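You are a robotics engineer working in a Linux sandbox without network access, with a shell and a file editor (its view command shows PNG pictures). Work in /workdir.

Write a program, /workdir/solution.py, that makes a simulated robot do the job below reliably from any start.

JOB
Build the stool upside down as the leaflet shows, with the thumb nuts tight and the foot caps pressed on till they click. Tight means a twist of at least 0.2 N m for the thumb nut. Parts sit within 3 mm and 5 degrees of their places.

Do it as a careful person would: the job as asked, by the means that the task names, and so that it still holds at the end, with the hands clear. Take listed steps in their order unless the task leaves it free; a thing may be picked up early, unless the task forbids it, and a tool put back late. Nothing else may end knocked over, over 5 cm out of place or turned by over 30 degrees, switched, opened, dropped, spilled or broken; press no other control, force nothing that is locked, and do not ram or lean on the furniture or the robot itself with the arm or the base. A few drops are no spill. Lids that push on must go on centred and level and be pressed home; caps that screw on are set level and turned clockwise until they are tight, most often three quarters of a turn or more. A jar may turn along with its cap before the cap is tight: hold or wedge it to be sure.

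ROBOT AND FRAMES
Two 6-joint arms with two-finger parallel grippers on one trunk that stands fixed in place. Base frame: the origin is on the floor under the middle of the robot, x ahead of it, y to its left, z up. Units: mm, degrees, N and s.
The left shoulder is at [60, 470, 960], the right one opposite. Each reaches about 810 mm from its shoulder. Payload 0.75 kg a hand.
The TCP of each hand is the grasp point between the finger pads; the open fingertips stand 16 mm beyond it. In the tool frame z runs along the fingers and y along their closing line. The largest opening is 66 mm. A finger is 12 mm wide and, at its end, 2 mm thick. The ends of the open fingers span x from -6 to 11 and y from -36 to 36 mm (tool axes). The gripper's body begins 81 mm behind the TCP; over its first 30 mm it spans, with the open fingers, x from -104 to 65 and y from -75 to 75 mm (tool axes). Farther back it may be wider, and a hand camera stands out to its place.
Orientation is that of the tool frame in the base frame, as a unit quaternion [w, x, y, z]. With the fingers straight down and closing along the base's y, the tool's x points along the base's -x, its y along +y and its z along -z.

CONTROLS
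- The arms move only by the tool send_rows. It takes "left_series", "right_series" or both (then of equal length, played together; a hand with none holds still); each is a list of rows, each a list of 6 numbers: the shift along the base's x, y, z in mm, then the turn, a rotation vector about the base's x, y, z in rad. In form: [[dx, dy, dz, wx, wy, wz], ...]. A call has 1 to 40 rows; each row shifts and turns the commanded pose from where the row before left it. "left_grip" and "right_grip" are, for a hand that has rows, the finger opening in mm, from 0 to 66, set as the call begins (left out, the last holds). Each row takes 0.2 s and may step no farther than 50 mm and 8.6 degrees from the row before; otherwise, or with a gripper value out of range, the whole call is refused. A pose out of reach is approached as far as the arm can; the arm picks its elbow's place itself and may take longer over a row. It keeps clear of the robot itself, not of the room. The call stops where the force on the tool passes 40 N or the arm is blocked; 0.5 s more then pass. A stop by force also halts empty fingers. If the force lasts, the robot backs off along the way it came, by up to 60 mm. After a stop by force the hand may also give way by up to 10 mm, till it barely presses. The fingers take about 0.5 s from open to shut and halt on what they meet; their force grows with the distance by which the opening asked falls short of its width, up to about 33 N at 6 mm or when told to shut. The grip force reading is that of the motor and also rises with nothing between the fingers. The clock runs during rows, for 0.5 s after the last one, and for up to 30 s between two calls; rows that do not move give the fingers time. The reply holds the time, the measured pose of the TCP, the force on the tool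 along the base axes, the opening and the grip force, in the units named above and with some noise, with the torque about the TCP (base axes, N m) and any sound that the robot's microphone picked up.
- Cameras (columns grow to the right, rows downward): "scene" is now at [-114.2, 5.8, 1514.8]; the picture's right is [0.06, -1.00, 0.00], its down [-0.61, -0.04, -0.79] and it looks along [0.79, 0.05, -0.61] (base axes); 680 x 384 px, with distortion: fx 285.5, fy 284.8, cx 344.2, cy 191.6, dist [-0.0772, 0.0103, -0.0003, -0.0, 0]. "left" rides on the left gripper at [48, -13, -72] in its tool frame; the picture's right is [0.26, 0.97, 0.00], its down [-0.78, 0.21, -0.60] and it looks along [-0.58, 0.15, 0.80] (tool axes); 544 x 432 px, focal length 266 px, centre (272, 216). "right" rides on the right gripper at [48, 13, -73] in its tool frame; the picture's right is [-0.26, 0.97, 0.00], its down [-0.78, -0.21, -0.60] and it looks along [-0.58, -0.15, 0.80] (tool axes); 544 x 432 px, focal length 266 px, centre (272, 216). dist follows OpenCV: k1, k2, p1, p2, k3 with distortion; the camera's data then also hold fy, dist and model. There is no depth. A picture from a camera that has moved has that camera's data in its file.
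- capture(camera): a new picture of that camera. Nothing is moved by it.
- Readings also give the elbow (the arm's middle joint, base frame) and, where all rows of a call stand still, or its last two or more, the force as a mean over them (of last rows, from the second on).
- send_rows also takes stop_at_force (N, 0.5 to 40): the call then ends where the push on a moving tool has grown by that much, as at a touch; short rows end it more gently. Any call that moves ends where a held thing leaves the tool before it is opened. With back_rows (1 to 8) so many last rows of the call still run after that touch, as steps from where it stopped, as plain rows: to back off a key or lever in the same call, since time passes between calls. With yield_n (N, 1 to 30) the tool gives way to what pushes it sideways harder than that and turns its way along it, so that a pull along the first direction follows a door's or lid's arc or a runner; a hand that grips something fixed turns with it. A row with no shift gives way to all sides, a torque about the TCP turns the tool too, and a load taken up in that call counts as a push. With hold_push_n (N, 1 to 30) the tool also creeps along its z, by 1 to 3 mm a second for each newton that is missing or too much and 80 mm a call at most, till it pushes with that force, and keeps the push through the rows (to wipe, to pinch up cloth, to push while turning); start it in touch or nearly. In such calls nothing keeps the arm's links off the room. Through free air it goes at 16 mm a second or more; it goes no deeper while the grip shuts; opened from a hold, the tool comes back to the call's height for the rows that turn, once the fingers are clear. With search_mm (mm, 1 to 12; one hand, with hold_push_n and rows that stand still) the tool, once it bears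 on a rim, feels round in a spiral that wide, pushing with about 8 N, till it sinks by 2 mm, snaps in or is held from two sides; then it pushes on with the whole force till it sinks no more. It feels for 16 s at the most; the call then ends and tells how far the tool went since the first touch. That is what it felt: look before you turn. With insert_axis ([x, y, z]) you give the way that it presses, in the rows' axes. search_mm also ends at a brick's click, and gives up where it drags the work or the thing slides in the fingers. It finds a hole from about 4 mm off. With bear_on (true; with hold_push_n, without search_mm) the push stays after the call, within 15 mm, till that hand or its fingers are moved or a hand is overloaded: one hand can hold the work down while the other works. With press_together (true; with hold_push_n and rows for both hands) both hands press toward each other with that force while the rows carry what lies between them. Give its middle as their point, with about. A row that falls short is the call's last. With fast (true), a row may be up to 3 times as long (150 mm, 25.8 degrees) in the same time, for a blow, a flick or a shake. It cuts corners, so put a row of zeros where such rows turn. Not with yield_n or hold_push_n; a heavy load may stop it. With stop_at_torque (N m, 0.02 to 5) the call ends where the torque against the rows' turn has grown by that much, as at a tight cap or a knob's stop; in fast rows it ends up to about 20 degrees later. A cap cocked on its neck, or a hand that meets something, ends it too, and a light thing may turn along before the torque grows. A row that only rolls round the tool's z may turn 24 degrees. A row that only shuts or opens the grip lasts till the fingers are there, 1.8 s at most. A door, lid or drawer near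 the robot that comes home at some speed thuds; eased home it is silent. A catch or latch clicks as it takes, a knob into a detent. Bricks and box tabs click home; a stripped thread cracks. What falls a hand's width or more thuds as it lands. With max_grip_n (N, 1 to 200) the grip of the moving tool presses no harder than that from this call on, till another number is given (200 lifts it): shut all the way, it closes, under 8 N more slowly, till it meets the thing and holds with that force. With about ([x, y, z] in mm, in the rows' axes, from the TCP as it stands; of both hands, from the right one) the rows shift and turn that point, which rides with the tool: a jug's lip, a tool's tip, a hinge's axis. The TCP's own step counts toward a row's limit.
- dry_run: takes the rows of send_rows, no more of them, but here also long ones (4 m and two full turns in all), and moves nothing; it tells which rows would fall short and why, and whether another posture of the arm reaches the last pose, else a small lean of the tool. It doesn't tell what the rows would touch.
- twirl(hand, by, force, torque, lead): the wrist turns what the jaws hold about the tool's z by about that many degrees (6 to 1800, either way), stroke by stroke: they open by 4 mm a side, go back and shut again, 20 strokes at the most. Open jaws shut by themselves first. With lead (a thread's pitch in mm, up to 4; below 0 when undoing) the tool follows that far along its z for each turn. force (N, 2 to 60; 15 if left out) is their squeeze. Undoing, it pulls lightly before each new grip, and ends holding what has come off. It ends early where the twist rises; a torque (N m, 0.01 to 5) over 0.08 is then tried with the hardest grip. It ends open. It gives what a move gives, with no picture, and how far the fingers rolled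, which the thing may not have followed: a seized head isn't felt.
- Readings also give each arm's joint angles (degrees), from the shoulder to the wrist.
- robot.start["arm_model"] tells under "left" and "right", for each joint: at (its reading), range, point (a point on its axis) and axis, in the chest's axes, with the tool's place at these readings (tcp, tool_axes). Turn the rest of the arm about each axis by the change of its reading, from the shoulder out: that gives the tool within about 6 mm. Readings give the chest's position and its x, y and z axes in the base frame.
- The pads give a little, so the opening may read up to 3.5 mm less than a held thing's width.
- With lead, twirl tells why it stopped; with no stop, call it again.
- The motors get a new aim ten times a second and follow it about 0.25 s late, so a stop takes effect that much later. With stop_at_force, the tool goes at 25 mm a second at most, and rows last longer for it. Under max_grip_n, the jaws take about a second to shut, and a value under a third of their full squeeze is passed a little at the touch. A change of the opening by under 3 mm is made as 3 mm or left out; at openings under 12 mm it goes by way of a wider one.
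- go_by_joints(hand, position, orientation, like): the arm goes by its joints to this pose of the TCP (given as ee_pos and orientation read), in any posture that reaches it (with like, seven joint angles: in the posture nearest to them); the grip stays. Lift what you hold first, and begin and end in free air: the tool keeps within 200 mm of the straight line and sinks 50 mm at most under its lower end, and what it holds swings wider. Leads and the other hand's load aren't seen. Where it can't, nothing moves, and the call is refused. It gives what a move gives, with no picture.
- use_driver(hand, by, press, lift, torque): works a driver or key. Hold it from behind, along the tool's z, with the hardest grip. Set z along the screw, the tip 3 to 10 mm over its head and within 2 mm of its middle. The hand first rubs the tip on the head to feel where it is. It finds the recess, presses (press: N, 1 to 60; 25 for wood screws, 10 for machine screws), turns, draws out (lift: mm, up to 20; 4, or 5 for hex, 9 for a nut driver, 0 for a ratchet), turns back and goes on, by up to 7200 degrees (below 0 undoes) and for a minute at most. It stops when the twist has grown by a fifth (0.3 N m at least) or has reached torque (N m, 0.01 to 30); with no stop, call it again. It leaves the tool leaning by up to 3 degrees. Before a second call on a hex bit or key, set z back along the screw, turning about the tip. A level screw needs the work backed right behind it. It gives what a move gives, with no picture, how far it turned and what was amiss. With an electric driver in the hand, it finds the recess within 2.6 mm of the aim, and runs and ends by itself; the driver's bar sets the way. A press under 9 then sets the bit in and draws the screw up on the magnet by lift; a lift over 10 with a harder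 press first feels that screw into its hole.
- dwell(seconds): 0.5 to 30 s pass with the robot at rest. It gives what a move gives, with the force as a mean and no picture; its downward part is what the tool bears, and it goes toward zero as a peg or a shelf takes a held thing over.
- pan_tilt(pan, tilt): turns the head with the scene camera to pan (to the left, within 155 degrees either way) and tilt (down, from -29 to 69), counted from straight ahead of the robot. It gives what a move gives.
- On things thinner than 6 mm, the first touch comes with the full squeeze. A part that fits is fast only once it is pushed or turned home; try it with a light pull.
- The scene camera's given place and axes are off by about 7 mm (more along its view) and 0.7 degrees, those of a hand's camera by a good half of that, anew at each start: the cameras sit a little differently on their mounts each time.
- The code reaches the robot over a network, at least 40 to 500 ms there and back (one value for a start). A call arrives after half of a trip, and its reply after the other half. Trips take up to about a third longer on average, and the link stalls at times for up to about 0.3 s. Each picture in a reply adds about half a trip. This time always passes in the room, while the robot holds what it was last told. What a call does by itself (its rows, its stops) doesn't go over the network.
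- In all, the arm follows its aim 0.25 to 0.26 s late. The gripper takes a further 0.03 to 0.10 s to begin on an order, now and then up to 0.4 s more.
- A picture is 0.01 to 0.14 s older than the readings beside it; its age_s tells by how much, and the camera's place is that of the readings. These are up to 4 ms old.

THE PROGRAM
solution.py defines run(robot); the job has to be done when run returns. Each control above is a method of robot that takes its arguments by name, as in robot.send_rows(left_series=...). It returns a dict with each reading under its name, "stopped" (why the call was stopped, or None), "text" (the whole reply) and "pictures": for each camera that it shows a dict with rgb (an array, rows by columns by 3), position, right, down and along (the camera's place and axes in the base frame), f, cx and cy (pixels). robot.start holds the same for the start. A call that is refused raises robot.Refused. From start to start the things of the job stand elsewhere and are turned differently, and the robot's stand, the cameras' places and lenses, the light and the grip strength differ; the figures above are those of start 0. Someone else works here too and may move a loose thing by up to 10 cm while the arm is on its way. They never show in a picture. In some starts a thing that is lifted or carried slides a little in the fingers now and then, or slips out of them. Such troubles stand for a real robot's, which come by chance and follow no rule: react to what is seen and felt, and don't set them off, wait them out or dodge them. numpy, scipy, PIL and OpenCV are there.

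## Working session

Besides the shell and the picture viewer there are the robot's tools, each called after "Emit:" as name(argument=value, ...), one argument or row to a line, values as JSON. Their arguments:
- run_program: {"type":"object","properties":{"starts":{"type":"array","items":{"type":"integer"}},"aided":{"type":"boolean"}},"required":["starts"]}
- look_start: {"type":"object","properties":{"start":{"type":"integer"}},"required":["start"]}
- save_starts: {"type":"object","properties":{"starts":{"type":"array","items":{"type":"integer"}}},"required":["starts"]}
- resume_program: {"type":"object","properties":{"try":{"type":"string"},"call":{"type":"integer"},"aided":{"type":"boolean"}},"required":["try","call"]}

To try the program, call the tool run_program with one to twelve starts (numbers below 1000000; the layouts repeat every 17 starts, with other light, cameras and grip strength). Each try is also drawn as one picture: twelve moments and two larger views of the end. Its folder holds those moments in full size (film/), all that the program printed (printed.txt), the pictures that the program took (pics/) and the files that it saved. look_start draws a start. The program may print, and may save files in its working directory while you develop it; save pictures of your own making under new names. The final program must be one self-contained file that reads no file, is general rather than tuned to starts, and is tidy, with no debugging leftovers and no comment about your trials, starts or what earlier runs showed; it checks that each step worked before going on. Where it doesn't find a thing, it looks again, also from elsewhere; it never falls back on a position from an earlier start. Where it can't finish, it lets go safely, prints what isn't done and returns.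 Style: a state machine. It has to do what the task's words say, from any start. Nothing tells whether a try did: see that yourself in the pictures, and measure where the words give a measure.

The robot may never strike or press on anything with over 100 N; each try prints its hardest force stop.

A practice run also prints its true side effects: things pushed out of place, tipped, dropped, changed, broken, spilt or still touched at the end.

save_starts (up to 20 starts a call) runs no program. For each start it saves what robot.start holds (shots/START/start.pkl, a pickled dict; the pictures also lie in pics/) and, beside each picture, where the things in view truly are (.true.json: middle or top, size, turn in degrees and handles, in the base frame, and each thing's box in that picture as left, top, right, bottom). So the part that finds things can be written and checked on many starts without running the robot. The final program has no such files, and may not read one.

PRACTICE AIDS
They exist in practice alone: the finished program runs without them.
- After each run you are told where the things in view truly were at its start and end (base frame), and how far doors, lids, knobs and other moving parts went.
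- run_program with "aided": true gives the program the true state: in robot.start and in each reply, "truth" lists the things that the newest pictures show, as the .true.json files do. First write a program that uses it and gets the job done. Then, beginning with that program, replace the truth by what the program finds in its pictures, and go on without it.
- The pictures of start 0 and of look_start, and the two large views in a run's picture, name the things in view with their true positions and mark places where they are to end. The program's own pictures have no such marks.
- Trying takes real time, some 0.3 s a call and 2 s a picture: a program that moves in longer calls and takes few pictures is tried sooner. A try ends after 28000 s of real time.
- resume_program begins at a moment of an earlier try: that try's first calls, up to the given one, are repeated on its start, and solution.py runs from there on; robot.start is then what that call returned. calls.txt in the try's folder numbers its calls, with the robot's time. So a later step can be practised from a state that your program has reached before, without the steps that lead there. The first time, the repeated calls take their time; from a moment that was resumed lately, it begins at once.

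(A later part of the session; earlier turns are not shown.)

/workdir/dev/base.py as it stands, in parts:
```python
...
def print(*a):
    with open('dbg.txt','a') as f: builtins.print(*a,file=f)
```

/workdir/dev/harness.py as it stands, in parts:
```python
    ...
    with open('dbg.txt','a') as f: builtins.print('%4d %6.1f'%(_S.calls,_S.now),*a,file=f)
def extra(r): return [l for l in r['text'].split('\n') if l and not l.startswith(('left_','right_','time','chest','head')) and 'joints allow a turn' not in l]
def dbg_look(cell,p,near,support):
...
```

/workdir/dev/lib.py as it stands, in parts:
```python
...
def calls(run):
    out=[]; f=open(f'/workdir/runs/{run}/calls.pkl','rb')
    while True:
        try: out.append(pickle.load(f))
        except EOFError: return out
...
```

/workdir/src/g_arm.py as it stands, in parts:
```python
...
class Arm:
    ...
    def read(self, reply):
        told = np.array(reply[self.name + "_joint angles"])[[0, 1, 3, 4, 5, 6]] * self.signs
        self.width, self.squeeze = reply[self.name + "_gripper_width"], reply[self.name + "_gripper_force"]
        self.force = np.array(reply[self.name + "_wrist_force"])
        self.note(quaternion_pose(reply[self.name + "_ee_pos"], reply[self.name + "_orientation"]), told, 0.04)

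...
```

```bash
cd /workdir && grep -n "===\|UPSET\|PICK\|CHECK\|>>" runs/024_start3/dbg.txt | cut -c1-200 | head -120
```

```text
1:   0    0.0 === SURVEY cpu 0 19:25:40
103:  23   38.9 === CHOOSE cpu 5 19:26:06
105:  23   38.9 === PICK cpu 5 19:26:07
106:  23   38.9 PICK leg [567.59 339.09 740.61] left cost 1.0 tilt 15 to [549.07 161.85 762.81] slot
127:  34   56.2 === FIT cpu 6 19:26:18
161:  55   79.9 === CHECK cpu 6 19:26:37
163:  56   79.9 CHECK leg 0.67 [ 0.15  0.46  0.34  0.    0.62 -0.06]
164:  56   79.9 === CHOOSE cpu 7 19:26:38
166:  56   79.9 === PICK cpu 7 19:26:38
167:  56   79.9 PICK leg [ 481.17 -373.34  741.23] right cost 4.2 tilt 25 to [562.17 -87.96 763.2 ] slot
186:  70  103.5 === FIT cpu 8 19:26:54
310: 139  177.4 === CHECK cpu 10 19:28:00
312: 140  177.4 CHECK leg 0.30 [-1.07  1.87  1.88  0.35 -0.72 -3.96]
316: 142  180.1 CHECK again leg 0.39 [-3.88  2.65  4.3   3.76  5.02 -3.19]
320: 144  185.8 CHECK again leg 0.62 [-8.12  3.09  1.79  5.52 13.81 -5.15]
321: 144  185.8 UPSET CHECK Upset('the leg does not sit right')
322: 144  185.8 === REGROUP cpu 10 19:28:07
325: 148  190.5 === CHOOSE cpu 11 19:28:10
327: 148  190.5 === PICK cpu 11 19:28:10
328: 148  190.5 PICK leg [553.54 -84.92 765.14] right cost 6.7 tilt 50 to [563.1  -87.75 762.85] slot
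344: 162  209.8 === FIT cpu 11 19:28:24
346: 163  211.7     >> send_rows ['stops so far: 1', 'stopped in row 5 (right hand): the arm was blocked; the commanded pose is now the measured one']
347: 164  212.6     >> go_by_joints ['stops so far: 1']
348: 164  212.6 UPSET FIT Upset('stopped in row 5 (right hand): the arm was blocked; the commanded pose is now the measured one')
349: 164  212.6 === REGROUP cpu 11 19:28:27
350: 165  214.4     >> send_rows ['stops so far: 1']
352: 165  214.4 === SET_DOWN cpu 12 19:28:29
354: 166  218.1     >> send_rows ['stops so far: 2', 'stopped in row 9 (right hand): the arm was blocked; the commanded pose is now the measured one']
355: 167  218.9     >> go_by_joints ['stops so far: 2']
356: 167  218.9 UPSET SET_DOWN Upset('stopped in row 9 (right hand): the arm was blocked; the commanded pose is now the measured one')
357: 167  218.9 === REGROUP cpu 13 19:28:34
358: 168  220.8     >> send_rows ['stops so far: 2']
360: 168  220.8 === SET_DOWN cpu 13 19:28:36
362: 169  223.3     >> send_rows ['stops so far: 3', 'stopped in row 4 (right hand): the arm was blocked; the commanded pose is now the measured one']
363: 170  224.1     >> go_by_joints ['stops so far: 3']
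364: 170  224.1 UPSET SET_DOWN Upset('stopped in row 4 (right hand): the arm was blocked; the commanded pose is now the measured one')
365: 170  224.1 === REGROUP cpu 14 19:28:40
366: 171  226.0     >> send_rows ['stops so far: 3']
368: 171  226.0 === SET_DOWN cpu 14 19:28:42
370: 172  228.5     >> send_rows ['stops so far: 4', 'stopped in row 4 (right hand): the arm was blocked; the commanded pose is now the measured one']
371: 173  229.4     >> go_by_joints ['stops so far: 4']
372: 173  229.4 UPSET SET_DOWN Upset('stopped in row 4 (right hand): the arm was blocked; the commanded pose is now the measured one')
373: 173  229.4 === REGROUP cpu 15 19:28:45
374: 174  231.2     >> send_rows ['stops so far: 4']
376: 174  231.2 === SET_DOWN cpu 16 19:28:47
378: 175  233.9     >> send_rows ['stops so far: 5', 'stopped in row 5 (right hand): the arm was blocked; the commanded pose is now the measured one']
379: 176  234.7     >> go_by_joints ['stops so far: 5']
380: 176  234.7 UPSET SET_DOWN Upset('stopped in row 5 (right hand): the arm was blocked; the commanded pose is now the measured one')
381: 176  234.7 === REGROUP cpu 16 19:28:51
382: 177  236.6     >> send_rows ['stops so far: 5']
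384: 177  236.6 === SET_DOWN cpu 17 19:28:53
386: 178  238.8     >> send_rows ['stops so far: 5']
390: 180  241.1     >> send_rows ['stops so far: 5']
393: 181  242.2     >> send_rows ['stops so far: 5']
396: 182  243.2     >> send_rows ['stops so far: 5']
399: 183  244.1     >> go_by_joints ['stops so far: 5']
400: 184  245.5     >> send_rows ['stops so far: 5']
401: 185  248.1     >> send_rows ['stops so far: 5']
404: 186  248.1 === CHOOSE cpu 18 19:29:04
406: 186  248.1 === PICK cpu 18 19:29:04
407: 186  248.1 PICK leg [ 537.82 -291.93  740.83] right cost 6.1 tilt 40 to [563.02 -87.46 762.66] slot
409: 187  257.8     >> send_rows ['stops so far: 5']
410: 188  258.6     >> send_rows ['stops so far: 5']
413: 190  261.1     >> send_rows ['stops so far: 5']
416: 192  263.3     >> send_rows ['stops so far: 5']
419: 194  264.8     >> send_rows ['stops so far: 5']
421: 195  266.2     >> send_rows ['stops so far: 5']
423: 196  268.4     >> send_rows ['stops so far: 5']
426: 197  268.4 === FIT cpu 19 19:29:20
428: 198  271.6     >> send_rows ['stops so far: 5']
431: 200  273.4     >> send_rows ['stops so far: 5']
434: 202  274.7     >> send_rows ['stops so far: 5']
438: 204  276.1     >> send_rows ['stops so far: 5']
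441: 205  277.1     >> send_rows ['stops so far: 5']
444: 206  278.2     >> send_rows ['stops so far: 5']
448: 207  279.2     >> send_rows ['stops so far: 5']
451: 208  280.3     >> send_rows ['stops so far: 5']
454: 209  281.3     >> send_rows ['stops so far: 5']
457: 210  282.3     >> send_rows ['stops so far: 5']
460: 211  283.4     >> send_rows ['stops so far: 5']
463: 212  284.2     >> go_by_joints ['stops so far: 5']
464: 213  285.6     >> send_rows ['stops so far: 5']
465: 214  288.3     >> send_rows ['stops so far: 5']
467: 214  288.3 === CHECK cpu 20 19:29:40
469: 215  288.3 CHECK leg 0.65 [-0.4   0.05  0.44  0.05  0.04  0.01]
470: 215  288.3 === CHOOSE cpu 20 19:29:41
472: 215  288.3 === PICK cpu 20 19:29:41
473: 215  288.3 PICK leg [ 592.25 -324.22  740.89] right cost 1.0 tilt 5 to [ 313.5  -101.06  762.63] slot
475: 216  293.0     >> send_rows ['stops so far: 5']
478: 218  295.3     >> send_rows ['stops so far: 5']
481: 220  297.2     >> send_rows ['stops so far: 5']
484: 222  298.5     >> send_rows ['stops so far: 5']
486: 223  299.5     >> send_rows ['stops so far: 5']
488: 224  300.9     >> send_rows ['stops so far: 5']
490: 225  303.4     >> send_rows ['stops so far: 5']
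493: 226  303.4 === FIT cpu 20 19:29:53
495: 227  305.0     >> send_rows ['stops so far: 6', 'stopped in row 4 (right hand): the arm was blocked; the commanded pose is now the measured one']
496: 228  305.9     >> go_by_joints ['stops so far: 6']
497: 228  305.9 UPSET FIT Upset('stopped in row 4 (right hand): the arm was blocked; the commanded pose is now the measured one')
498: 228  305.9 === REGROUP cpu 20 19:29:55
499: 229  307.8     >> send_rows ['stops so far: 6']
501: 229  307.8 === SET_DOWN cpu 21 19:29:57
503: 230  312.7     >> send_rows ['stops so far: 6']
506: 232  314.5     >> send_rows ['stops so far: 6']
509: 233  315.5     >> send_rows ['stops so far: 6']
512: 234  316.5     >> send_rows ['stops so far: 6']
515: 235  317.6     >> send_rows ['stops so far: 6']
518: 236  318.6     >> send_rows ['stops so far: 6']
521: 237  319.6     >> send_rows ['stops so far: 6']
524: 238  320.7     >> send_rows ['stops so far: 6']
527: 239  321.7     >> send_rows ['stops so far: 6']
530: 240  322.8     >> send_rows ['stops so far: 6']
533: 241  323.8     >> send_rows ['stops so far: 6']
536: 242  324.8     >> send_rows ['stops so far: 6']
539: 243  325.7     >> go_by_joints ['stops so far: 6']
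540: 244  327.1     >> send_rows ['stops so far: 6']
541: 245  329.8     >> send_rows ['stops so far: 6']
545: 246  329.8 === CHOOSE cpu 22 19:30:17
547: 246  329.8 === PICK cpu 22 19:30:17
548: 246  329.8 PICK leg [ 559.97 -310.73  740.99] right cost 0.9 tilt 5 to [ 314.33 -100.51  762.6 ] slot
```

View /workdir/runs/024_start7/film.png

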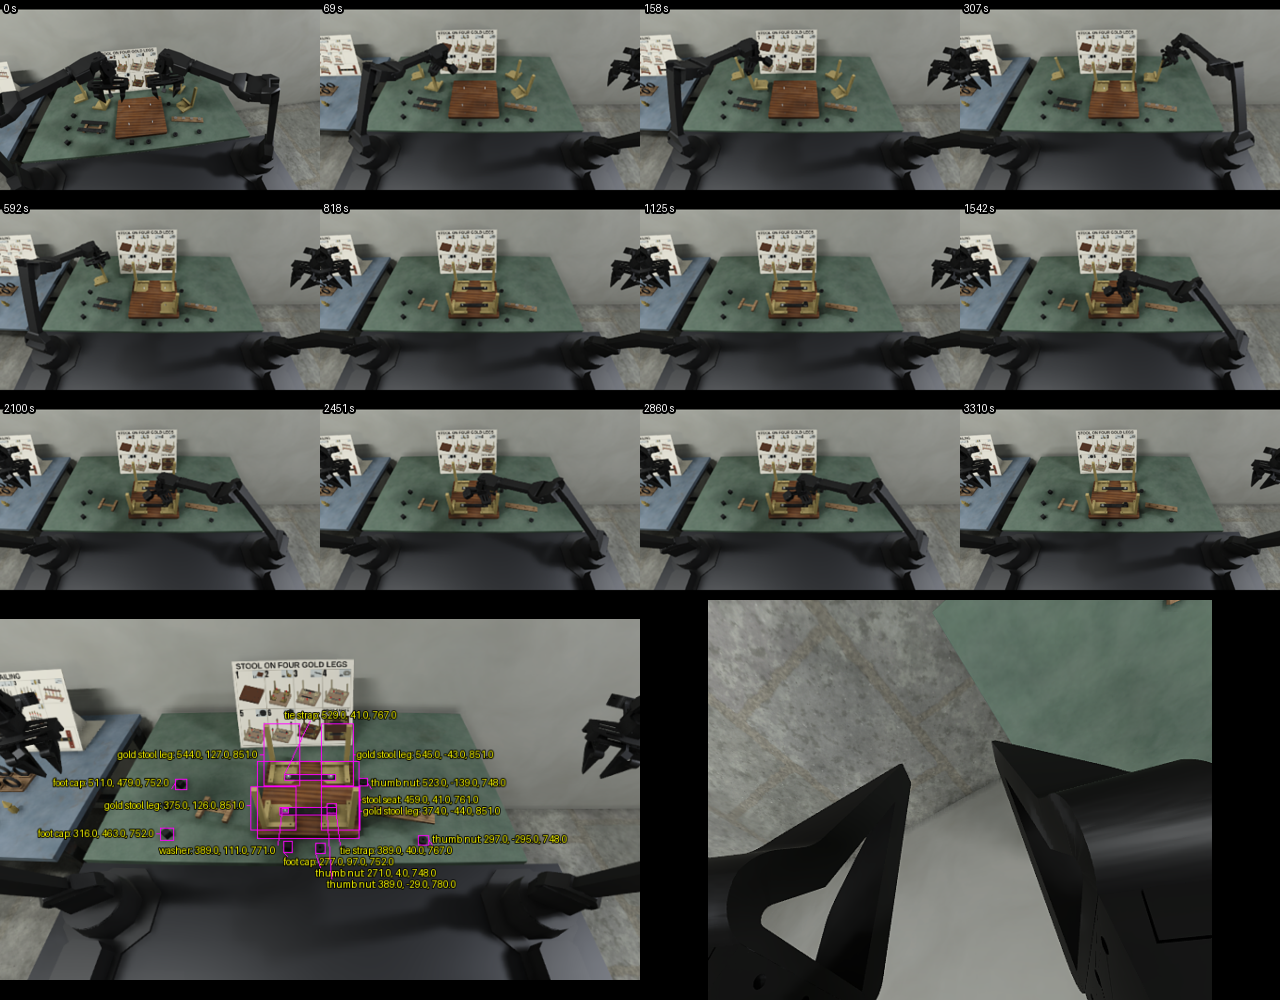

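```bash
cd /workdir && sed -i "s/if l and not l.startswith(('left_','right_','time','chest','head'))/if l and not l.startswith(('left_','right_','time','chest','head','stops so far'))/" dev/harness.py && grep -n "UPSET\|PICK \|CHECK \|>> .*heard\|=== TIGH\|=== SEARCH" runs/024_start7/dbg.txt | grep -v "=== PICK\|=== CHECK" | cut -c1-200 | head -120
```

```text
109:  23   41.5 PICK leg [550.57 286.13 740.27] left cost 5.0 tilt 25 to [589.52 172.3  762.36] slot
127:  36   67.0 UPSET FIT Upset('stopped in row 4 (left hand): the arm was blocked; the commanded pose is now the measured one')
135:  39   72.3 UPSET SET_DOWN Upset('stopped in row 5 (left hand): the arm was blocked; the commanded pose is now the measured one')
161:  49   86.8 PICK leg [540.66 289.17 739.75] left cost 6.3 tilt 15 to [509.86 309.86 739.7 ] spot
247:  81  139.8 PICK leg [511.67 309.48 739.68] left cost 2.1 tilt 20 to [589.93 172.02 761.27] slot
358: 124  200.7 CHECK leg 0.67 [ 0.14  1.34  0.44 -0.08 -0.3   0.18]
362: 124  200.7 PICK leg [ 502.15 -301.92  739.33] right cost 7.9 tilt 35 to [590.53 -78.11 761.14] slot
461: 164  262.3 CHECK leg 0.78 [ 0.28 -0.35 -0.33 -0.01 -0.09 -0.15]
465: 164  262.3 PICK leg [ 640.3  -246.89  739.12] right cost 1.9 tilt 20 to [340.31 -79.51 760.98] slot
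490: 178  290.0 UPSET FIT Upset('stopped in row 4 (right hand): the arm was blocked; the commanded pose is now the measured one')
498: 181  296.1 UPSET SET_DOWN Upset('stopped in row 4 (right hand): the arm was blocked; the commanded pose is now the measured one')
506: 184  302.0 UPSET SET_DOWN Upset('stopped in row 4 (right hand): the arm was blocked; the commanded pose is now the measured one')
533: 193  316.1 PICK leg [ 601.27 -250.92  739.09] right cost 1.3 tilt 15 to [340.64 -78.9  761.01] slot
563: 207  343.3 UPSET FIT Upset('stopped in row 4 (right hand): the arm was blocked; the commanded pose is now the measured one')
610: 224  366.2 PICK leg [ 553.89 -223.18  739.14] right cost 1.5 tilt 5 to [341.32 -79.3  761.06] slot
632: 236  385.2 UPSET FIT Upset('stopped in row 4 (right hand): the arm was blocked; the commanded pose is now the measured one')
640: 239  391.1 UPSET SET_DOWN Upset('stopped in row 9 (right hand): the arm was blocked; the commanded pose is now the measured one')
648: 242  396.7 UPSET SET_DOWN Upset('stopped in row 6 (right hand): the arm was blocked; the commanded pose is now the measured one')
656: 245  401.9 UPSET SET_DOWN Upset('stopped in row 5 (right hand): the arm was blocked; the commanded pose is now the measured one')
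664: 248  407.1 UPSET SET_DOWN Upset('stopped in row 4 (right hand): the arm was blocked; the commanded pose is now the measured one')
672: 251  412.4 UPSET SET_DOWN Upset('stopped in row 3 (right hand): the arm was blocked; the commanded pose is now the measured one')
680: 254  417.9 UPSET SET_DOWN Upset('stopped in row 6 (right hand): the arm was blocked; the commanded pose is now the measured one')
715: 265  433.7 PICK leg [ 503.91 -215.63  739.14] right cost 1.4 tilt 0 to [341.44 -79.27 761.06] slot
793: 296  479.3 CHECK leg 0.64 [ 0.06  0.71  0.64 -0.12 -0.13 -0.01]
797: 296  479.3 PICK leg [670.44 432.74 739.19] left cost 1.9 tilt 15 to [339.95 170.97 761.36] slot
822: 309  505.4 UPSET FIT Upset('stopped in row 4 (left hand): the arm was blocked; the commanded pose is now the measured one')
830: 312  510.7 UPSET SET_DOWN Upset('stopped in row 4 (left hand): the arm was blocked; the commanded pose is now the measured one')
863: 322  526.0 PICK leg [624.33 424.72 739.14] left cost 1.9 tilt 20 to [340.5  171.68 761.26] slot
897: 334  546.8 UPSET FIT Upset('stopped in row 5 (left hand): the arm was blocked; the commanded pose is now the measured one')
905: 337  553.0 UPSET SET_DOWN Upset('stopped in row 7 (left hand): the arm was blocked; the commanded pose is now the measured one')
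913: 340  558.2 UPSET SET_DOWN Upset('stopped in row 4 (left hand): the arm was blocked; the commanded pose is now the measured one')
921: 343  563.6 UPSET SET_DOWN Upset('stopped in row 3 (left hand): the arm was blocked; the commanded pose is now the measured one')
929: 346  569.1 UPSET SET_DOWN Upset('stopped in row 3 (left hand): the arm was blocked; the commanded pose is now the measured one')
992: 368  596.9 PICK leg [623.89 395.71 738.95] left cost 2.6 tilt 20 to [340.84 171.57 761.11] slot
1026: 380  616.2 UPSET FIT Upset('stopped in row 4 (left hand): the arm was blocked; the commanded pose is now the measured one')
1049: 389  635.6 PICK leg [590.32 370.2  738.85] left cost 1.3 tilt 15 to [340.63 171.11 761.08] slot
1075: 401  658.2 UPSET FIT Upset('stopped in row 8 (left hand): the arm was blocked; the commanded pose is now the measured one')
1083: 404  665.7 UPSET SET_DOWN Upset('stopped in row 13 (left hand): the arm was blocked; the commanded pose is now the measured one')
1091: 407  671.6 UPSET SET_DOWN Upset('stopped in row 6 (left hand): the arm was blocked; the commanded pose is now the measured one')
1119: 417  689.1 PICK leg [498.2  344.38 738.97] left cost 1.5 tilt 5 to [340.81 171.18 761.09] slot
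1199: 447  733.3 CHECK leg 0.68 [ 0.15 -0.94  0.18  0.06  0.05 -0.17]
1203: 447  733.3 PICK strap [388.08 343.85 753.  ] left cost 1.9 tilt 0 to [395.86  45.64 763.84] slot
1282: 475  774.9 CHECK strap 0.69 [ 0.61 -0.18 -0.45 -0.41  0.16 -0.16]
1286: 475  774.9 PICK strap [440.72 333.49 752.61] left cost 5.8 tilt 25 to [535.57  46.15 763.6 ] slot
1349: 501  810.4 CHECK strap 0.79 [ 0.15 -0.67  0.28  0.04 -0.25 -0.13]
1353: 501  810.4 PICK washer [ 395.69 -269.87  756.63] right cost 0.6 tilt 0 to [396.26 -24.34 768.72] slot
1438: 535  862.5 CHECK washer 0.66 [-0.56  0.87 -0.68 -0.11 -0.23 -0.03]
1442: 535  862.5 PICK washer [ 386.43 -319.28  756.76] right cost 5.1 tilt 25 to [536.45 -22.55 768.73] slot
1496: 560  899.9 CHECK washer 0.49 [-0.15 -0.22  0.5  -0.3  -0.15 -0.02]
1500: 560  899.9 PICK washer [ 414.47 -171.36  756.74] right cost 5.5 tilt 0 to [280.   -60.   738.69] spot
1560: 583  939.0 PICK washer [280.65 -59.2  738.67] left cost 1.7 tilt 10 to [535.85 118.01 768.7 ] slot
1619: 610  987.6 CHECK washer 0.94 [-0.08  0.08  0.01 -0.44  0.34 -0.16]
1623: 610  987.6 PICK washer [ 404.81 -222.77  756.71] right cost 4.6 tilt 0 to [280.   -30.   738.73] spot
1690: 634 1028.8 PICK washer [280.72 -28.61 738.67] left cost 0.5 tilt 0 to [396.14 116.47 768.8 ] slot
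1776: 666 1079.7 CHECK washer 0.87 [ 0.36 -0.74 -0.19  0.05  0.95 -0.13]
1780: 666 1079.7 PICK nut [ 301.53 -148.15  738.67] right cost 0.4 tilt 0 to [396.51 -23.77 770.81] slot
1836: 690 1118.7 CHECK nut 0.64 [ 0.67  0.15  6.03 -0.55 -1.49  0.41]
1838: 690 1118.7 === TIGHTEN cpu 85 19:44:00
1905: 722 1191.0 UPSET TIGHTEN Upset('lost the nut')
1913: 726 1195.9 === TIGHTEN cpu 87 19:46:40
2023: 780 1307.3 UPSET TIGHTEN Upset('lost the nut')
2031: 784 1312.3 === TIGHTEN cpu 90 19:51:08
2651:1122 1796.2 UPSET TIGHTEN Upset('the nut does not come tight')
2667:1126 1801.0 === TIGHTEN cpu 101 20:10:31
3325:1476 2296.8 UPSET TIGHTEN Upset('the nut does not come tight')
3337:1480 2301.5 === TIGHTEN cpu 112 20:30:40
3987:1829 2795.1 UPSET TIGHTEN Upset('the nut does not come tight')
4001:1833 2799.8 === TIGHTEN cpu 122 20:50:17
4676:2189 3302.0 UPSET TIGHTEN Upset('the nut does not come tight')
```

```bash
cd /workdir && sed -n 108,161p runs/024_start7/dbg.txt | cut -c1-220; sed -n 1838,1960p runs/024_start7/dbg.txt | cut -c1-200
```

```text
  23   41.5 === PICK cpu 5 19:26:07
  23   41.5 PICK leg [550.57 286.13 740.27] left cost 5.0 tilt 25 to [589.52 172.3  762.36] slot
  23   41.5   route r to [ 300. -600. 1060.] q [-30. -17. 108.   0.  89. -10.] length 572 least gap 62.0
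  24   46.5   follow r 15 miss [-0.05  0.11 -0.04  0.15  0.03 -0.04] F [ 2.6 -1.2  1.2]
  24   46.5   route l to [539.5  247.14 949.63] q [-34.  44.  47.  24.  97.  73.] length 617 least gap 33.6
  25   52.3   follow l 16 miss [-0.1   0.56 -0.79 -0.08  0.25  0.08] F [-5.5  3.6 -1.8]
  26   52.3   look l [ 0.14 -0.29 -0.38  0.15 -0.07 -0.11] seat 0.55 leg 0.71 stra 0.71 stra 0.59
  27   55.2   follow l 6 miss [ 0.06  0.11 -0.41 -0.23  0.23  0.25] F [ 6.7 -3.6  0. ]
  28   55.2   look l [-0.08 -0.03  0.29 -0.05 -0.04  0.11] seat 0.56 leg 0.72 stra 0.66 stra 0.59
  29   57.5   follow l 4 miss [-0.06 -0.16  0.44 -0.06 -0.52 -0.22] F [ 1.6 -0.2  0.5]
  30   57.5   look l [-0.83 -0.25 -0.26  0.02 -0.08 -0.03] seat 0.56 leg 0.73 stra 0.17 stra 0.79
  31   59.2   nudge [1.31 1.14 1.27 0.2  0.2  0.14] by [3.26 0.04 4.82] exp [1.33 1.15 1.18 0.16 0.24 0.15] got [1.62 1.53 1.02 0.3  0.35 0.27]
  32   60.8   gripped leg 15.8 32.7 [ 0.34  0.75 -0.1   0.28  0.18  0.15]
  33   63.4   follow l 7 miss [ 0.05  2.01 -0.18 -0.22 -0.01 -0.1 ] F [  5.2  -3.3 -11.8]
  34   63.4   look l [ 0.1   0.26  0.06  0.04 -0.03 -0.07] seat 0.57 leg 0.74 stra 0.66 stra 0.67 | held 0.7414448669201521 [ 0.01 -0.35 -0.22  0.16 -0.14 -0.04]
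  34   63.4 === FIT cpu 6 19:26:21
  34   63.4   route l to [589.61 180.37 948.76] q [ -21.   51.   34.  -24.   86. -112.] length 658 least gap 25.6
  35   66.0     >> send_rows ['stops so far: 1', 'stopped in row 4 (left hand): the arm was blocked; the commanded pose is now the measured one']
  36   67.0     >> go_by_joints ['stops so far: 1']
  36   67.0 UPSET FIT Upset('stopped in row 4 (left hand): the arm was blocked; the commanded pose is now the measured one')
  36   67.0 === REGROUP cpu 7 19:26:24
  37   69.0     >> send_rows ['stops so far: 1']
  37   69.0   follow l 5 miss [-0.06  1.6   0.08 -0.03 -0.24 -0.21] F [  4.2  -3.  -11.1]
  37   69.0 === SET_DOWN cpu 7 19:26:26
  37   69.0   route l to [501.72 309.73 908.84] q [-24.  14. 105.  17.  39. 144.] length 246 least gap 17.0
  38   71.3     >> send_rows ['stops so far: 2', 'stopped in row 5 (left hand): the arm was blocked; the commanded pose is now the measured one']
  39   72.3     >> go_by_joints ['stops so far: 2']
  39   72.3 UPSET SET_DOWN Upset('stopped in row 5 (left hand): the arm was blocked; the commanded pose is now the measured one')
  39   72.3 === REGROUP cpu 7 19:26:29
  40   74.3     >> send_rows ['stops so far: 2']
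  40   74.3   follow l 5 miss [ 0.02  1.41 -0.02 -0.09 -0.14 -0.27] F [  3.5  -2.3 -11.7]
  40   74.3 === SET_DOWN cpu 8 19:26:31
  40   74.3   route l to [540.27 281.72 908.84] q [-30.  46.  51.  22.  96.  60.] length 67 least gap 28.8
  41   76.7     >> send_rows ['stops so far: 2']
  41   76.7   follow l 4 miss [ 0.17 -0.11  0.25 -0.12 -0.19  0.14] F [-6.5  3.9 -8.6]
  42   76.7   look l [-0.13 -0.06 -0.21  0.   -0.05  0.04] seat 0.65 leg 0.62 leg 0.75 stra 0.68 stra 0.72 | held 0.7519685039370079 [-3.05 -0.09 -1.9   0.12 -1.26 -0.1 ]
  43   79.1     >> send_rows ['stops so far: 2']
  43   79.1   follow l 5 miss [ 0.04 -0.03  0.09 -0.3  -0.16  0.09] F [ 1.3  0.3 -6.7]
  43   79.1   lower [-0.51 -1.34  5.37 -0.31  0.12 -0.05] pent [0. 0. 0.] F [ 1.3  0.3 -6.7]
  44   80.3     >> send_rows ['stops so far: 2']
  44   80.3   nudge [ 0.51  1.34 -7.    0.    0.    0.  ] by [ 3.56  2.94 -5.1 ] exp [ 0.51  1.39 -6.75  0.21  0.22 -0.06] got [ 1.54  1.65 -4.59  0.35 -0.08 -0.3 ]
  44   80.3   lower [ 1.03  0.31  0.78  0.04  0.04 -0.34] pent [-0.55  1.31 -2.27] F [-0.1 -1.  -6.3]
  45   81.5     >> send_rows ['stops so far: 2']
  45   81.5   nudge [-1.03 -0.31 -1.76  0.    0.    0.  ] by [-1.03 -3.86  0.84] exp [-1.04 -0.32 -1.76  0.07  0.21 -0.04] got [-0.18 -0.55 -1.14  0.2  -0.15  0.28]
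  45   81.5   lower [ 0.86 -0.24 -0.36  0.24 -0.11 -0.07] pent [-1.7  -0.34 -2.89] F [-5.4  3.5 -6.5]
  46   82.5     >> go_by_joints ['stops so far: 2']
  47   84.1     >> send_rows ['stops so far: 2']
  48   86.8     >> send_rows ['stops so far: 2']
  48   86.8   follow l 9 miss [-0.22  0.01 -0.12  0.19 -0.07 -0.19] F [-6.4  3.8 -0.6]
  49   86.8   look l [ 0.05  0.07 -0.03 -0.01 -0.05 -0.09] seat 0.64 leg 0.64 leg 0.74 stra 0.72 stra 0.63
  49   86.8 === CHOOSE cpu 8 19:26:40
  49   86.8   direct leg [540.66 289.17 739.75] -> [589.43 172.53 761.54] left 7.4 apart 6.4
  49   86.8 === PICK cpu 9 19:26:41
  49   86.8 PICK leg [540.66 289.17 739.75] left cost 6.3 tilt 15 to [509.86 309.86 739.7 ] spot
 690 1118.7 === TIGHTEN cpu 85 19:44:00
 690 1118.7   strokes 3.1 left tilt 14 120
 690 1118.7   route r to [ 300. -600. 1060.] q [-31. -16. 107.   0.  89. -11.] length 720 least gap 14.8
 691 1125.4     >> send_rows ['stops so far: 24']
 691 1125.4   follow r 20 miss [ 0.13 -0.04 -0.17 -0.25  0.44  0.24] F [ 2.9 -1.8  1.4]
 691 1125.4   route l to [399.88 -10.22 846.07] q [-51.  49.  55. -12.  67. -68.] length 767 least gap 35.2
 692 1130.2     >> send_rows ['stops so far: 24']
 692 1130.2   follow l 19 miss [-0.21  0.15 -0.15  0.13  0.01 -0.31] F [-4.2  3.8  1.1]
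 693 1130.2   look l [ 0.63  0.21 -0.39 -0.06 -0.17  0.14] seat 0.85 wash 0.76 leg 0.60 leg 0.75 leg 0.44 leg 0.64 stra 0.52 stra 0.23 nut 0.54 wash 0.80
 694 1133.4     >> send_rows ['stops so far: 24']
 694 1133.4   follow l 7 miss [-0.1   0.08  0.11  0.05 -0.03 -0.13] F [-4.8  4.7  1. ]
 695 1135.4     >> send_rows ['stops so far: 24']
 696 1135.4   look l [ 0.66  0.15 -0.51  0.06  0.11  0.09] seat 0.69 leg 0.52 stra 0.57 nut 0.48 nut 0.52 wash 0.64
 697 1137.2     >> send_rows ['stops so far: 24']
 697 1137.2   nudge [ 0.27  1.57  1.29 -0.   -0.01  0.67] by [3.47 2.52 4.34] exp [ 0.32  1.19  0.91  0.2   0.19 -0.03] got [ 1.87  1.61 -0.21  0.15  0.13  0.22]
 698 1138.4     >> send_rows ['stops so far: 24']
 698 1138.4   nudge [-1.6  -0.04  1.49 -0.15 -0.15  0.45] by [-3.55 -3.09  4.79] exp [-1.32 -0.23  1.01  0.28  0.23  0.34] got [-2.3  -0.36  0.94  0.24  0.32  0.09]
 699 1141.5     >> send_rows ['stops so far: 24']
 699 1141.5 STROKE 0 turned 119 twist 0.01 width 25.5 nut z 37.5
 700 1144.1     >> send_rows ['stops so far: 24']
 701 1145.3     >> send_rows ['stops so far: 24']
 701 1145.3   nudge [ 1.34  2.67 -2.96 -0.24  0.2   2.43] by [ 2.89  3.42 -1.81] exp [ 1.34  2.72 -2.73  0.12  0.1   0.11] got [ 2.79  2.33 -1.49 -0.03  0.08  0.59]
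 702 1148.4     >> send_rows ['stops so far: 24']
 702 1148.4 STROKE 1 turned 119 twist 0.03 width 25.7 nut z 37.2
 703 1151.2     >> send_rows ['stops so far: 24']
 704 1154.8     >> send_rows ['stops so far: 24']
 704 1154.8 STROKE 2 turned 118 twist 0.04 width 25.7 nut z 36.9
 705 1157.5     >> send_rows ['stops so far: 24']
 706 1158.7     >> send_rows ['stops so far: 24']
 706 1158.7   follow l 1 miss [ 0.02 -0.07 -0.04 -0.02  0.12  0.14] F [-2.2  2.3 -0.2]
 706 1158.7   joints [-0.84 -0.85 -0.47 -0.16  0.4   4.51] got [-0.71 -0.78  0.52 -0.19  0.33  0.44]
 707 1159.8     >> send_rows ['stops so far: 24']
 707 1159.8   follow l 1 miss [-0.04 -0.1   0.01 -0.18  0.07  0.37] F [ 0.9 -0.6  0.5]
 707 1159.8   joints [-0.13 -0.07 -0.99  0.04  0.08  4.07] got [-0.86 -0.68  0.14 -0.21  0.29  0.17]
 708 1163.4     >> send_rows ['stops so far: 24']
 708 1163.4 STROKE 3 turned 119 twist 0.06 width 25.5 nut z 36.5
 709 1165.9     >> send_rows ['stops so far: 24']
 710 1165.9   nut/cap [276.45   6.47 738.88] clar 0.95 hole 2.20 nut 0.49 0.21 cap 0.19 0.09
 710 1165.9   sighting nut [276.91   8.65 738.88] sup 0.49 like 0.89 shine -0.34
 710 1165.9   look l [ 0.74  0.31 -0.64 -0.02  0.01  0.06] seat 0.66 leg 0.53 stra 0.55 nut 0.42 nut 0.48 wash 0.66
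 711 1167.7     >> send_rows ['stops so far: 24']
 711 1167.7   follow l 1 miss [-0.    0.1  -0.09 -0.16 -0.    0.41] F [ 1.2 -0.6  0.8]
 711 1167.7   joints [-0.34 -0.32  0.19  0.53 -0.05  4.61] got [-0.55 -0.82 -0.22 -0.19  0.24  0.18]
 712 1168.9     >> send_rows ['stops so far: 24']
 712 1168.9   follow l 1 miss [ 0.19  0.12 -0.11 -0.34 -0.04  0.18] F [ 0.8 -1.2 -0.1]
 712 1168.9   joints [ 0.21  0.5   0.41  0.73 -0.28  4.43] got [ 1.31  0.59  0.04 -0.21  0.36  0.64]
 713 1172.5     >> send_rows ['stops so far: 24']
 713 1172.5 STROKE 4 turned 119 twist 0.04 width 25.5 nut z 36.4
 714 1175.2     >> send_rows ['stops so far: 24']
 715 1176.4     >> send_rows ['stops so far: 24']
 715 1176.4   follow l 1 miss [ 0.03 -0.04  0.2   0.12 -0.11 -0.09] F [ 0.2 -0.4  0.1]
 715 1176.4   joints [-1.28  0.46 -1.23  1.06 -0.21  5.36] got [-0.89  1.36 -2.02  0.31  0.31  0.63]
 716 1177.6     >> send_rows ['stops so far: 24']
 716 1177.6   follow l 1 miss [-0.01  0.05  0.17 -0.37 -0.16  0.2 ] F [ 2.7 -2.7  0.9]
 716 1177.6   joints [-0.39 -0.9   0.79  0.77 -0.53  4.72] got [-1.53 -1.38 -0.27 -0.28  0.33  0.39]
 717 1181.2     >> send_rows ['stops so far: 24']
 717 1181.2 STROKE 5 turned 118 twist 0.04 width 26.0 nut z 36.1
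 718 1184.0     >> send_rows ['stops so far: 24']
 719 1185.1     >> send_rows ['stops so far: 24']
 719 1185.1   follow l 1 miss [ 0.16  0.22 -0.6   0.01  0.17 -0.1 ] F [-0.4 -0.1 -1.4]
 719 1185.1   joints [ 3.03  0.05  2.92  1.01 -0.53  6.59] got [ 5.6  -0.39  3.88 -0.47 -0.17  1.15]
 720 1186.3     >> send_rows ['stops so far: 24']
 720 1186.3   follow l 1 miss [-0.01 -0.06 -0.24 -0.06  0.42 -0.23] F [ 0.1 -0.8 -2.2]
 720 1186.3   joints [-2.58  0.44 -0.95  1.47 -0.32  5.44] got [-2.86  0.21  0.76  0.35  0.61  0.52]
 721 1190.0     >> send_rows ['stops so far: 24', 'stopped in row 9 (left hand): the held thing left the tool; the commanded pose is now the measured one']
 722 1191.0     >> go_by_joints ['stops so far: 24']
 722 1191.0 STROKE 6 turned 119 twist 0.02 width 0.0 nut z 35.8
 722 1191.0 UPSET TIGHTEN Upset('lost the nut')
 722 1191.0 === REGROUP cpu 87 19:46:29
 723 1191.9     >> go_by_joints ['stops so far: 24']
 724 1193.5     >> send_rows ['stops so far: 24']
 725 1195.9     >> send_rows ['stops so far: 24']
 725 1195.9   follow l 7 miss [ 0.2   0.36 -0.61  0.05  0.06 -0.39] F [-0.2 -1.1 -1.6]
 726 1195.9   look l [ 0.37  0.05 -0.18  0.13 -0.2  -0.07] seat 0.77 leg 0.67 stra 0.64 stra 0.94 nut 0.62 nut 0.66
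 726 1195.9 === CHOOSE cpu 87 19:46:40
 726 1195.9 === TIGHTEN cpu 87 19:46:40
 726 1195.9   strokes 3.1 left tilt 14 120
 726 1195.9   route l to [399.46 -10.08 843.61] q [-51.  49.  55. -12.  67. -68.] length 106 least gap 22.3
 727 1200.3     >> send_rows ['stops so far: 24']
 727 1200.3   follow l 5 miss [ 0.1   0.2  -0.21  0.11 -0.02  0.2 ] F [ 4.2 -6.  -0.1]
 728 1200.3   look l [ 0.07 -0.03 -0.15 -0.09 -0.04  0.21] seat 0.81 wash 0.79 leg 0.60 leg 0.67 leg 0.47 leg 0.63 stra 0.57 stra 0.25 nut 0.58 wash 0.76
 729 1203.3     >> send_rows ['stops so far: 24']
 729 1203.3   follow l 7 miss [-0.13  0.1  -0.09  0.06 -0.02 -0.28] F [-3.6  4.2  0.4]
 730 1205.4     >> send_rows ['stops so far: 24']
 731 1205.4   nut/cap [278.98   6.46 738.86] clar 0.95 hole 2.18 nut 0.54 0.22 cap 0.28 0.13
 731 1205.4   sighting nut [277.38   9.09 738.86] sup 0.54 like 0.71 shine 0.14
 731 1205.4   look l [ 0.59  0.27 -0.63 -0.    0.01  0.03] seat 0.80 leg 0.51 stra 0.59 nut 0.48 nut 0.50 wash 0.59
 732 1207.2     >> send_rows ['stops so far: 24']
 732 1207.2   nudge [ 0.22  1.87  1.17 -0.01  0.14  0.26] by [3.42 2.47 5.82] exp [0.51 1.56 0.74 0.22 0.24 0.02] got [2.02 1.94 0.15 0.25 0.16 0.18]
 733 1208.3     >> send_rows ['stops so far: 24']
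 733 1208.3   nudge [-1.8  -0.08  1.01 -0.26 -0.01  0.09] by [-3.75 -3.13  4.46] exp [-1.52 -0.28  0.69  0.26  0.17  0.14] got [-2.76 -0.84  0.66  0.23  0.3   0.1 ]
 734 1211.8     >> send_rows ['stops so far: 24']
 734 1211.8 STROKE 0 turned 119 twist 0.02 width 25.3 nut z 35.5
 735 1214.8     >> send_rows ['stops so far: 24']
 736 1216.0     >> send_rows ['stops so far: 24']
 736 1216.0   nudge [ 1.5   2.61 -2.06 -0.36  0.16  0.97] by [ 2.6   4.06 -1.91] exp [ 1.32  2.53 -1.78  0.09  0.04 -0.3 ] got [ 0.27  3.18 -2.94  0.37  0.17 -0.2 ]
 737 1219.1     >> send_rows ['stops so far: 24']
 737 1219.1 STROKE 1 turned 119 twist 0.03 width 25.7 nut z 35.1
 738 1221.9     >> send_rows ['stops so far: 24']
 739 1223.0     >> send_rows ['stops so far: 24']
 739 1223.0   nudge [-0.16 -2.25  2.51 -0.61  0.4   2.48] by [-1.16 -2.9  -0.89] exp [-0.19 -2.16  2.48 -0.18 -0.06  0.16] got [-1.2  -1.03  0.34 -0.13  0.38  0.78]
 740 1224.2     >> send_rows ['stops so far: 24']
 740 1224.2   nudge [ 1.04 -1.22  2.17 -0.48  0.02  1.7 ] by [ 0.89 -1.07  1.52] exp [ 0.8  -1.34  2.01 -0.07  0.02  0.02] got [ 1.96 -3.24  5.75 -0.41 -0.33 -0.02]
 741 1227.8     >> send_rows ['stops so far: 24']
 741 1227.8 STROKE 2 turned 119 twist 0.02 width 24.9 nut z 34.8
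 742 1230.5     >> send_rows ['stops so far: 24']
 743 1231.7     >> send_rows ['stops so far: 24']
 743 1231.7   nudge [-0.9   2.91 -5.91 -0.01  0.72  3.  ] by [ 1.1   4.26 -1.26] exp [-0.89  2.96 -5.66  0.32  0.14 -0.04] got [-0.2   3.73 -5.41  0.38  0.28  0.31]
 744 1235.2     >> send_rows ['stops so far: 24']
 744 1235.2 STROKE 3 turned 120 twist 0.02 width 25.5 nut z 34.5
 745 1238.0     >> send_rows ['stops so far: 24']
 746 1238.0   nut/cap [278.99   6.45 738.87] clar 0.97 hole 2.17 nut 0.54 0.22 cap 0.17 0.09
 746 1238.0   sighting nut [277.05   8.74 738.87] sup 0.54 like 0.83 shine -0.36
 746 1238.0   look l [ 0.72  0.11 -0.49 -0.03  0.    0.02] seat 0.68 leg 0.57 stra 0.56 nut 0.45 nut 0.48 wash 0.61
 747 1239.8     >> send_rows ['stops so far: 24']
 747 1239.8   nudge [-1.31 -3.06  1.11 -0.46  0.49  2.93] by [-3.41 -3.91 -2.34] exp [-1.26 -2.93  1.27 -0.19 -0.09  0.09] got [-2.38 -2.66 -0.02 -0.04 -0.08 -0.21]
 748 1243.4     >> send_rows ['stops so far: 24']
 748 1243.4 STROKE 4 turned 119 twist 0.05 width 26.0 nut z 34.3
 749 1246.3     >> send_rows ['stops so far: 24']
 750 1247.5     >> send_rows ['stops so far: 24']
 750 1247.5   follow l 1 miss [-0.04 -0.1   0.56  0.13 -0.4  -0.1 ] F [ 1.  -1.4  1.1]
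 750 1247.5   joints [ 0.74  2.11 -2.14  0.04  0.86  3.76] got [ 0.16  3.12 -4.02  0.28  0.43  0.81]
 751 1250.7     >> send_rows ['stops so far: 24']
```

```bash
cd /workdir && cat dev/lib.py; cat > /tmp/q.py <<'EOF'
exec(open('/workdir/dev/lib.py').read())
for c,n,kw,r in calls('024_start7'):
    if n=='send_rows' and r['stopped'] and c<260:
        h='left' if 'left_series' in kw else 'right'
        rows=np.array(kw[h+'_series']); k=int(r['stopped'].split('row ')[1].split()[0])
        print(c,r['time'],r['stopped'][:20],'prev',prev[h+'_ee_pos'],'now',r[h+'_ee_pos'],r[h+'_wrist_force'],r[h+'_wrist_torque'],'dt %.1f'%(r['time']-prev['time']))
        print('   cum',np.cumsum(rows,0)[:k+1,:3].round(1).tolist())
    if n!='capture': prev=r
EOF
python3 /tmp/q.py
```

```text
import glob,pickle,json,os,sys
for _f in sorted(glob.glob('/workdir/src/[a-x]_*.py')): exec(compile(open(_f).read(),_f,'exec'))
exec(open("/workdir/dev/models.py").read())
np.set_printoptions(precision=2,suppress=True,linewidth=200)
def q2R(q): return Rotation.from_quat([q[1],q[2],q[3],q[0]]).as_matrix()
def crude_block(p):
    m=(p.paint['finger']>0.5).astype('uint8'); m=cv2.morphologyEx(m,cv2.MORPH_OPEN,np.ones((5,5)))
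    n,l,st,_=cv2.connectedComponentsWithStats(m)
    p.blocked=cv2.dilate(np.isin(l,[i for i in range(1,n) if st[i,4]>9000]).astype('uint8'),np.ones((9,9)))
def draw(p,items,k=2,cam=None):
    im=cv2.resize(p.rgb.astype('uint8'),None,fx=k,fy=k,interpolation=cv2.INTER_CUBIC)
    for e,pose in items:
        uv=p.project(pose(e.points),cam); r=e.misfit(p,pose,cam)
        for u,rr in zip(uv,r):
            x,y=((u+.5)*k).astype(int)
            if 0<=x<im.shape[1] and 0<=y<im.shape[0]: im[y,x]=(0,255,255) if abs(rr)<.7 else (255,0,255)
    return im
def tile(ims,out,cols=2,rot=True):
    ims=[i[::-1,::-1] if rot else i for i in ims]
    h=max(i.shape[0] for i in ims);w=max(i.shape[1] for i in ims);rows=(len(ims)+cols-1)//cols
    W=np.zeros((h*rows,w*cols,3),'uint8')
    for j,i in enumerate(ims): W[j//cols*h:j//cols*h+i.shape[0],j%cols*w:j%cols*w+i.shape[1]]=i
    cv2.imwrite(out,W[...,::-1])
def load_views(run):
    L=pickle.load(open(run+'/log.pkl','rb')); V=[]; last=L[0][1]
    for tag,r in L:
        if 'left_ee_pos' in r: last=r; ltag=tag
        if tag=='cap':
            for c,d in r['pictures'].items():
                if c!='scene': V.append((c,d,last,ltag))
    return L,V
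def cam_fit(p,bodies,scheds=((30,12),(20,6),(10,3),(5,1.5),(3,.7),(3,.5)),sig=np.r_[15,15,15,.08,.08,.08]):
    P0=p.pose
    for reach,sc in scheds:
        E=[(Edges(p,[q for q in m if reach<12 or q.paint!='steel'],ps,reach,[b for b in bodies if b[0] is not m or b[1] is not ps]),ps) for m,ps in bodies]
        base=p.pose; w=np.concatenate([e.weight for e,_ in E])**.5
        def res(x):
            c=base.nudged(x); r=np.concatenate([e.misfit(p,ps,c) for e,ps in E])/sc
            return np.r_[w*np.sign(r)*np.sqrt(np.log1p(r*r)),c.minus(P0)/sig]
        p.pose=base.nudged(optimize.least_squares(res,np.zeros(6),x_scale=[1,1,1,.005,.005,.005],max_nfev=12).x)
    return E
def zoom(p,items,centre,half=(45,35),k=8,found=True):
    x0,y0=(np.array(centre)-half).astype(int); w,h=2*half[0],2*half[1]
    A=np.array([[1/k,0,x0+.5/k-.5],[0,1/k,y0+.5/k-.5]])
    im=cv2.warpAffine(p.rgb,A,(w*k,h*k),flags=cv2.INTER_CUBIC|cv2.WARP_INVERSE_MAP); im=np.clip(255*(np.clip(im,0,255)/255)**.8,0,255).astype('uint8')
    T=lambda u:tuple(int(round(a)) for a in (u-(x0,y0)+.5)*k-.5)
    for e,pose in items:
        for u,m in zip(p.project(pose(e.points)),e.pixels):
            if abs(u-centre).max()<400:
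                if found: cv2.circle(im,T(m),1,(255,0,255),-1)
                cv2.circle(im,T(u),1,(0,255,255),-1)
    return im
def calls(run):
    out=[]; f=open(f'/workdir/runs/{run}/calls.pkl','rb')
    while True:
        try: out.append(pickle.load(f))
        except EOFError: return out
def pics_of(run):
    return [(kw['camera'],r['pictures'][kw['camera']]) for _,n,kw,r in calls(run) if n=='capture']
def paintmap(p):
    im=np.zeros(p.rgb.shape)
    for k,c in dict(green=(0,110,0),wood=(200,60,0),gold=(255,230,0),steel=(150,150,150)).items(): im+=p.paint[k][...,None]*c
    b=p.paint['black'][...,None]; return np.clip(im*(1-b)+b*np.array([0,60,255]),0,255).astype('uint8')
def gam(p): return np.clip(255*(p.rgb/255)**.7,0,255).astype('uint8')
35 66.0 stopped in row 4 (le prev [540.7, 278.8, 901.4] now [520.0, 287.5, 881.6] [-9.5, 2.8, 1.8] [0.07, 0.0, 0.09] dt 2.6
   cum [[-6.9, 1.6, -12.7], [-27.6, 9.4, -0.7], [-52.3, 19.4, 10.0], [-56.1, 21.7, 0.6], [-60.2, 24.0, -8.5]]
38 71.3 stopped in row 5 (le prev [519.4, 287.0, 897.4] now [536.4, 286.2, 892.9] [-5.4, 1.7, -8.4] [-0.11, 0.15, -0.01] dt 2.3
   cum [[14.7, -11.4, -1.8], [12.9, -6.5, 23.7], [17.0, 0.0, 19.3], [19.9, 6.4, 14.9], [21.8, 10.2, 12.7], [22.8, 13.9, 10.6]]
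177 289.0 stopped in row 4 (ri prev [631.8, -256.8, 913.7] now [610.3, -245.4, 888.5] [-9.6, -1.5, -0.8] [-0.06, -0.06, -0.02] dt 2.1
   cum [[-8.0, 6.7, -11.9], [-30.7, 17.2, -5.3], [-58.2, 26.6, 0.2], [-87.0, 33.3, 3.4], [-116.5, 37.3, 4.5]]
180 295.1 stopped in row 4 (ri prev [610.9, -245.3, 910.6] now [600.9, -250.8, 887.8] [-0.7, 0.1, -2.4] [-0.17, -0.35, -0.05] dt 2.9
   cum [[7.3, -1.2, 3.2], [-9.1, -8.1, 23.8], [-27.6, -15.0, 46.5], [-47.5, -22.2, 67.7], [-53.4, -16.6, 67.6]]
183 301.0 stopped in row 4 (ri prev [598.5, -251.9, 903.6] now [601.2, -251.0, 887.0] [-5.7, -1.1, -3.6] [-0.21, -0.04, 0.04] dt 2.9
   cum [[15.3, 3.0, 1.5], [-1.0, -3.8, 22.0], [-19.3, -10.6, 44.6], [-39.2, -17.7, 65.7], [-50.8, -6.3, 66.5]]
206 342.2 stopped in row 4 (ri prev [588.3, -256.0, 905.0] now [557.4, -228.1, 883.8] [-5.6, -1.7, -5.0] [0.21, 0.2, -0.01] dt 2.2
   cum [[-5.4, 11.8, -15.8], [-26.1, 27.4, -7.9], [-52.3, 42.6, -0.2], [-77.0, 56.0, 7.1], [-96.0, 66.3, 10.4]]
235 384.2 stopped in row 4 (ri prev [548.7, -227.0, 913.0] now [518.7, -207.0, 885.7] [-7.4, -2.2, -3.9] [-0.13, 0.03, -0.1] dt 2.2
   cum [[-7.2, 10.2, -12.6], [-28.7, 24.4, -4.6], [-54.3, 38.6, 3.8], [-81.3, 50.7, 11.3], [-103.0, 64.1, 14.1]]
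238 390.1 stopped in row 9 (ri prev [518.3, -208.1, 902.4] now [525.7, -203.5, 900.6] [-4.5, -3.4, -8.2] [0.06, 0.04, 0.02] dt 3.0
   cum [[18.2, 10.9, 1.1], [15.6, 9.7, 13.8], [13.8, 7.7, 29.5], [11.8, 6.8, 23.7], [9.7, 5.8, 17.8], [8.4, 4.4, 15.0], [7.0, 3.0, 12.2], [5.2, 1.4, 9.5], [3.4, -0.3, 6.7], [1.2, -2.0, 3.9]]
241 395.7 stopped in row 6 (ri prev [525.6, -203.6, 922.0] now [516.8, -201.1, 882.6] [-5.6, -3.5, -5.9] [0.07, 0.01, -0.02] dt 2.5
   cum [[7.8, 6.8, -13.9], [4.0, 5.9, -16.1], [0.2, 5.0, -18.3], [-4.4, 3.7, -20.9], [-9.2, 2.4, -23.5], [-17.3, -0.0, -27.8], [-21.6, -1.4, -30.0]]
244 400.9 stopped in row 5 (ri prev [517.5, -200.5, 901.7] now [511.6, -201.6, 882.5] [-5.5, -2.9, -3.8] [0.1, 0.13, 0.01] dt 2.3
   cum [[7.4, 4.9, -13.4], [-1.4, 1.0, -12.2], [-10.4, -2.9, -11.3], [-15.2, -5.1, -11.0], [-15.2, -5.1, -11.0]]
247 406.1 stopped in row 4 (ri prev [511.2, -202.1, 899.3] now [507.0, -204.8, 882.6] [-1.6, -0.2, -2.9] [0.06, 0.18, -0.01] dt 2.2
   cum [[4.0, 2.4, -14.6], [-4.5, -2.0, -11.4], [-9.6, -4.7, -9.6], [-9.6, -4.7, -9.6]]
250 411.4 stopped in row 3 (ri prev [506.3, -205.2, 900.0] now [502.9, -205.9, 882.6] [2.3, 1.1, 2.3] [0.02, 0.23, 0.01] dt 2.3
   cum [[2.2, 2.2, -12.3], [-4.2, -0.8, -8.6], [-4.2, -0.8, -8.6]]
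253 416.9 stopped in row 6 (ri prev [501.9, -206.3, 901.0] now [501.7, -218.9, 882.5] [-1.7, -0.6, -2.3] [0.09, 0.04, -0.03] dt 2.6
   cum [[12.1, 1.5, -14.0], [8.4, -4.1, -12.9], [2.5, -11.3, -12.0], [-2.1, -16.7, -11.1], [-4.5, -19.6, -10.7], [-4.5, -19.6, -10.7]]
```

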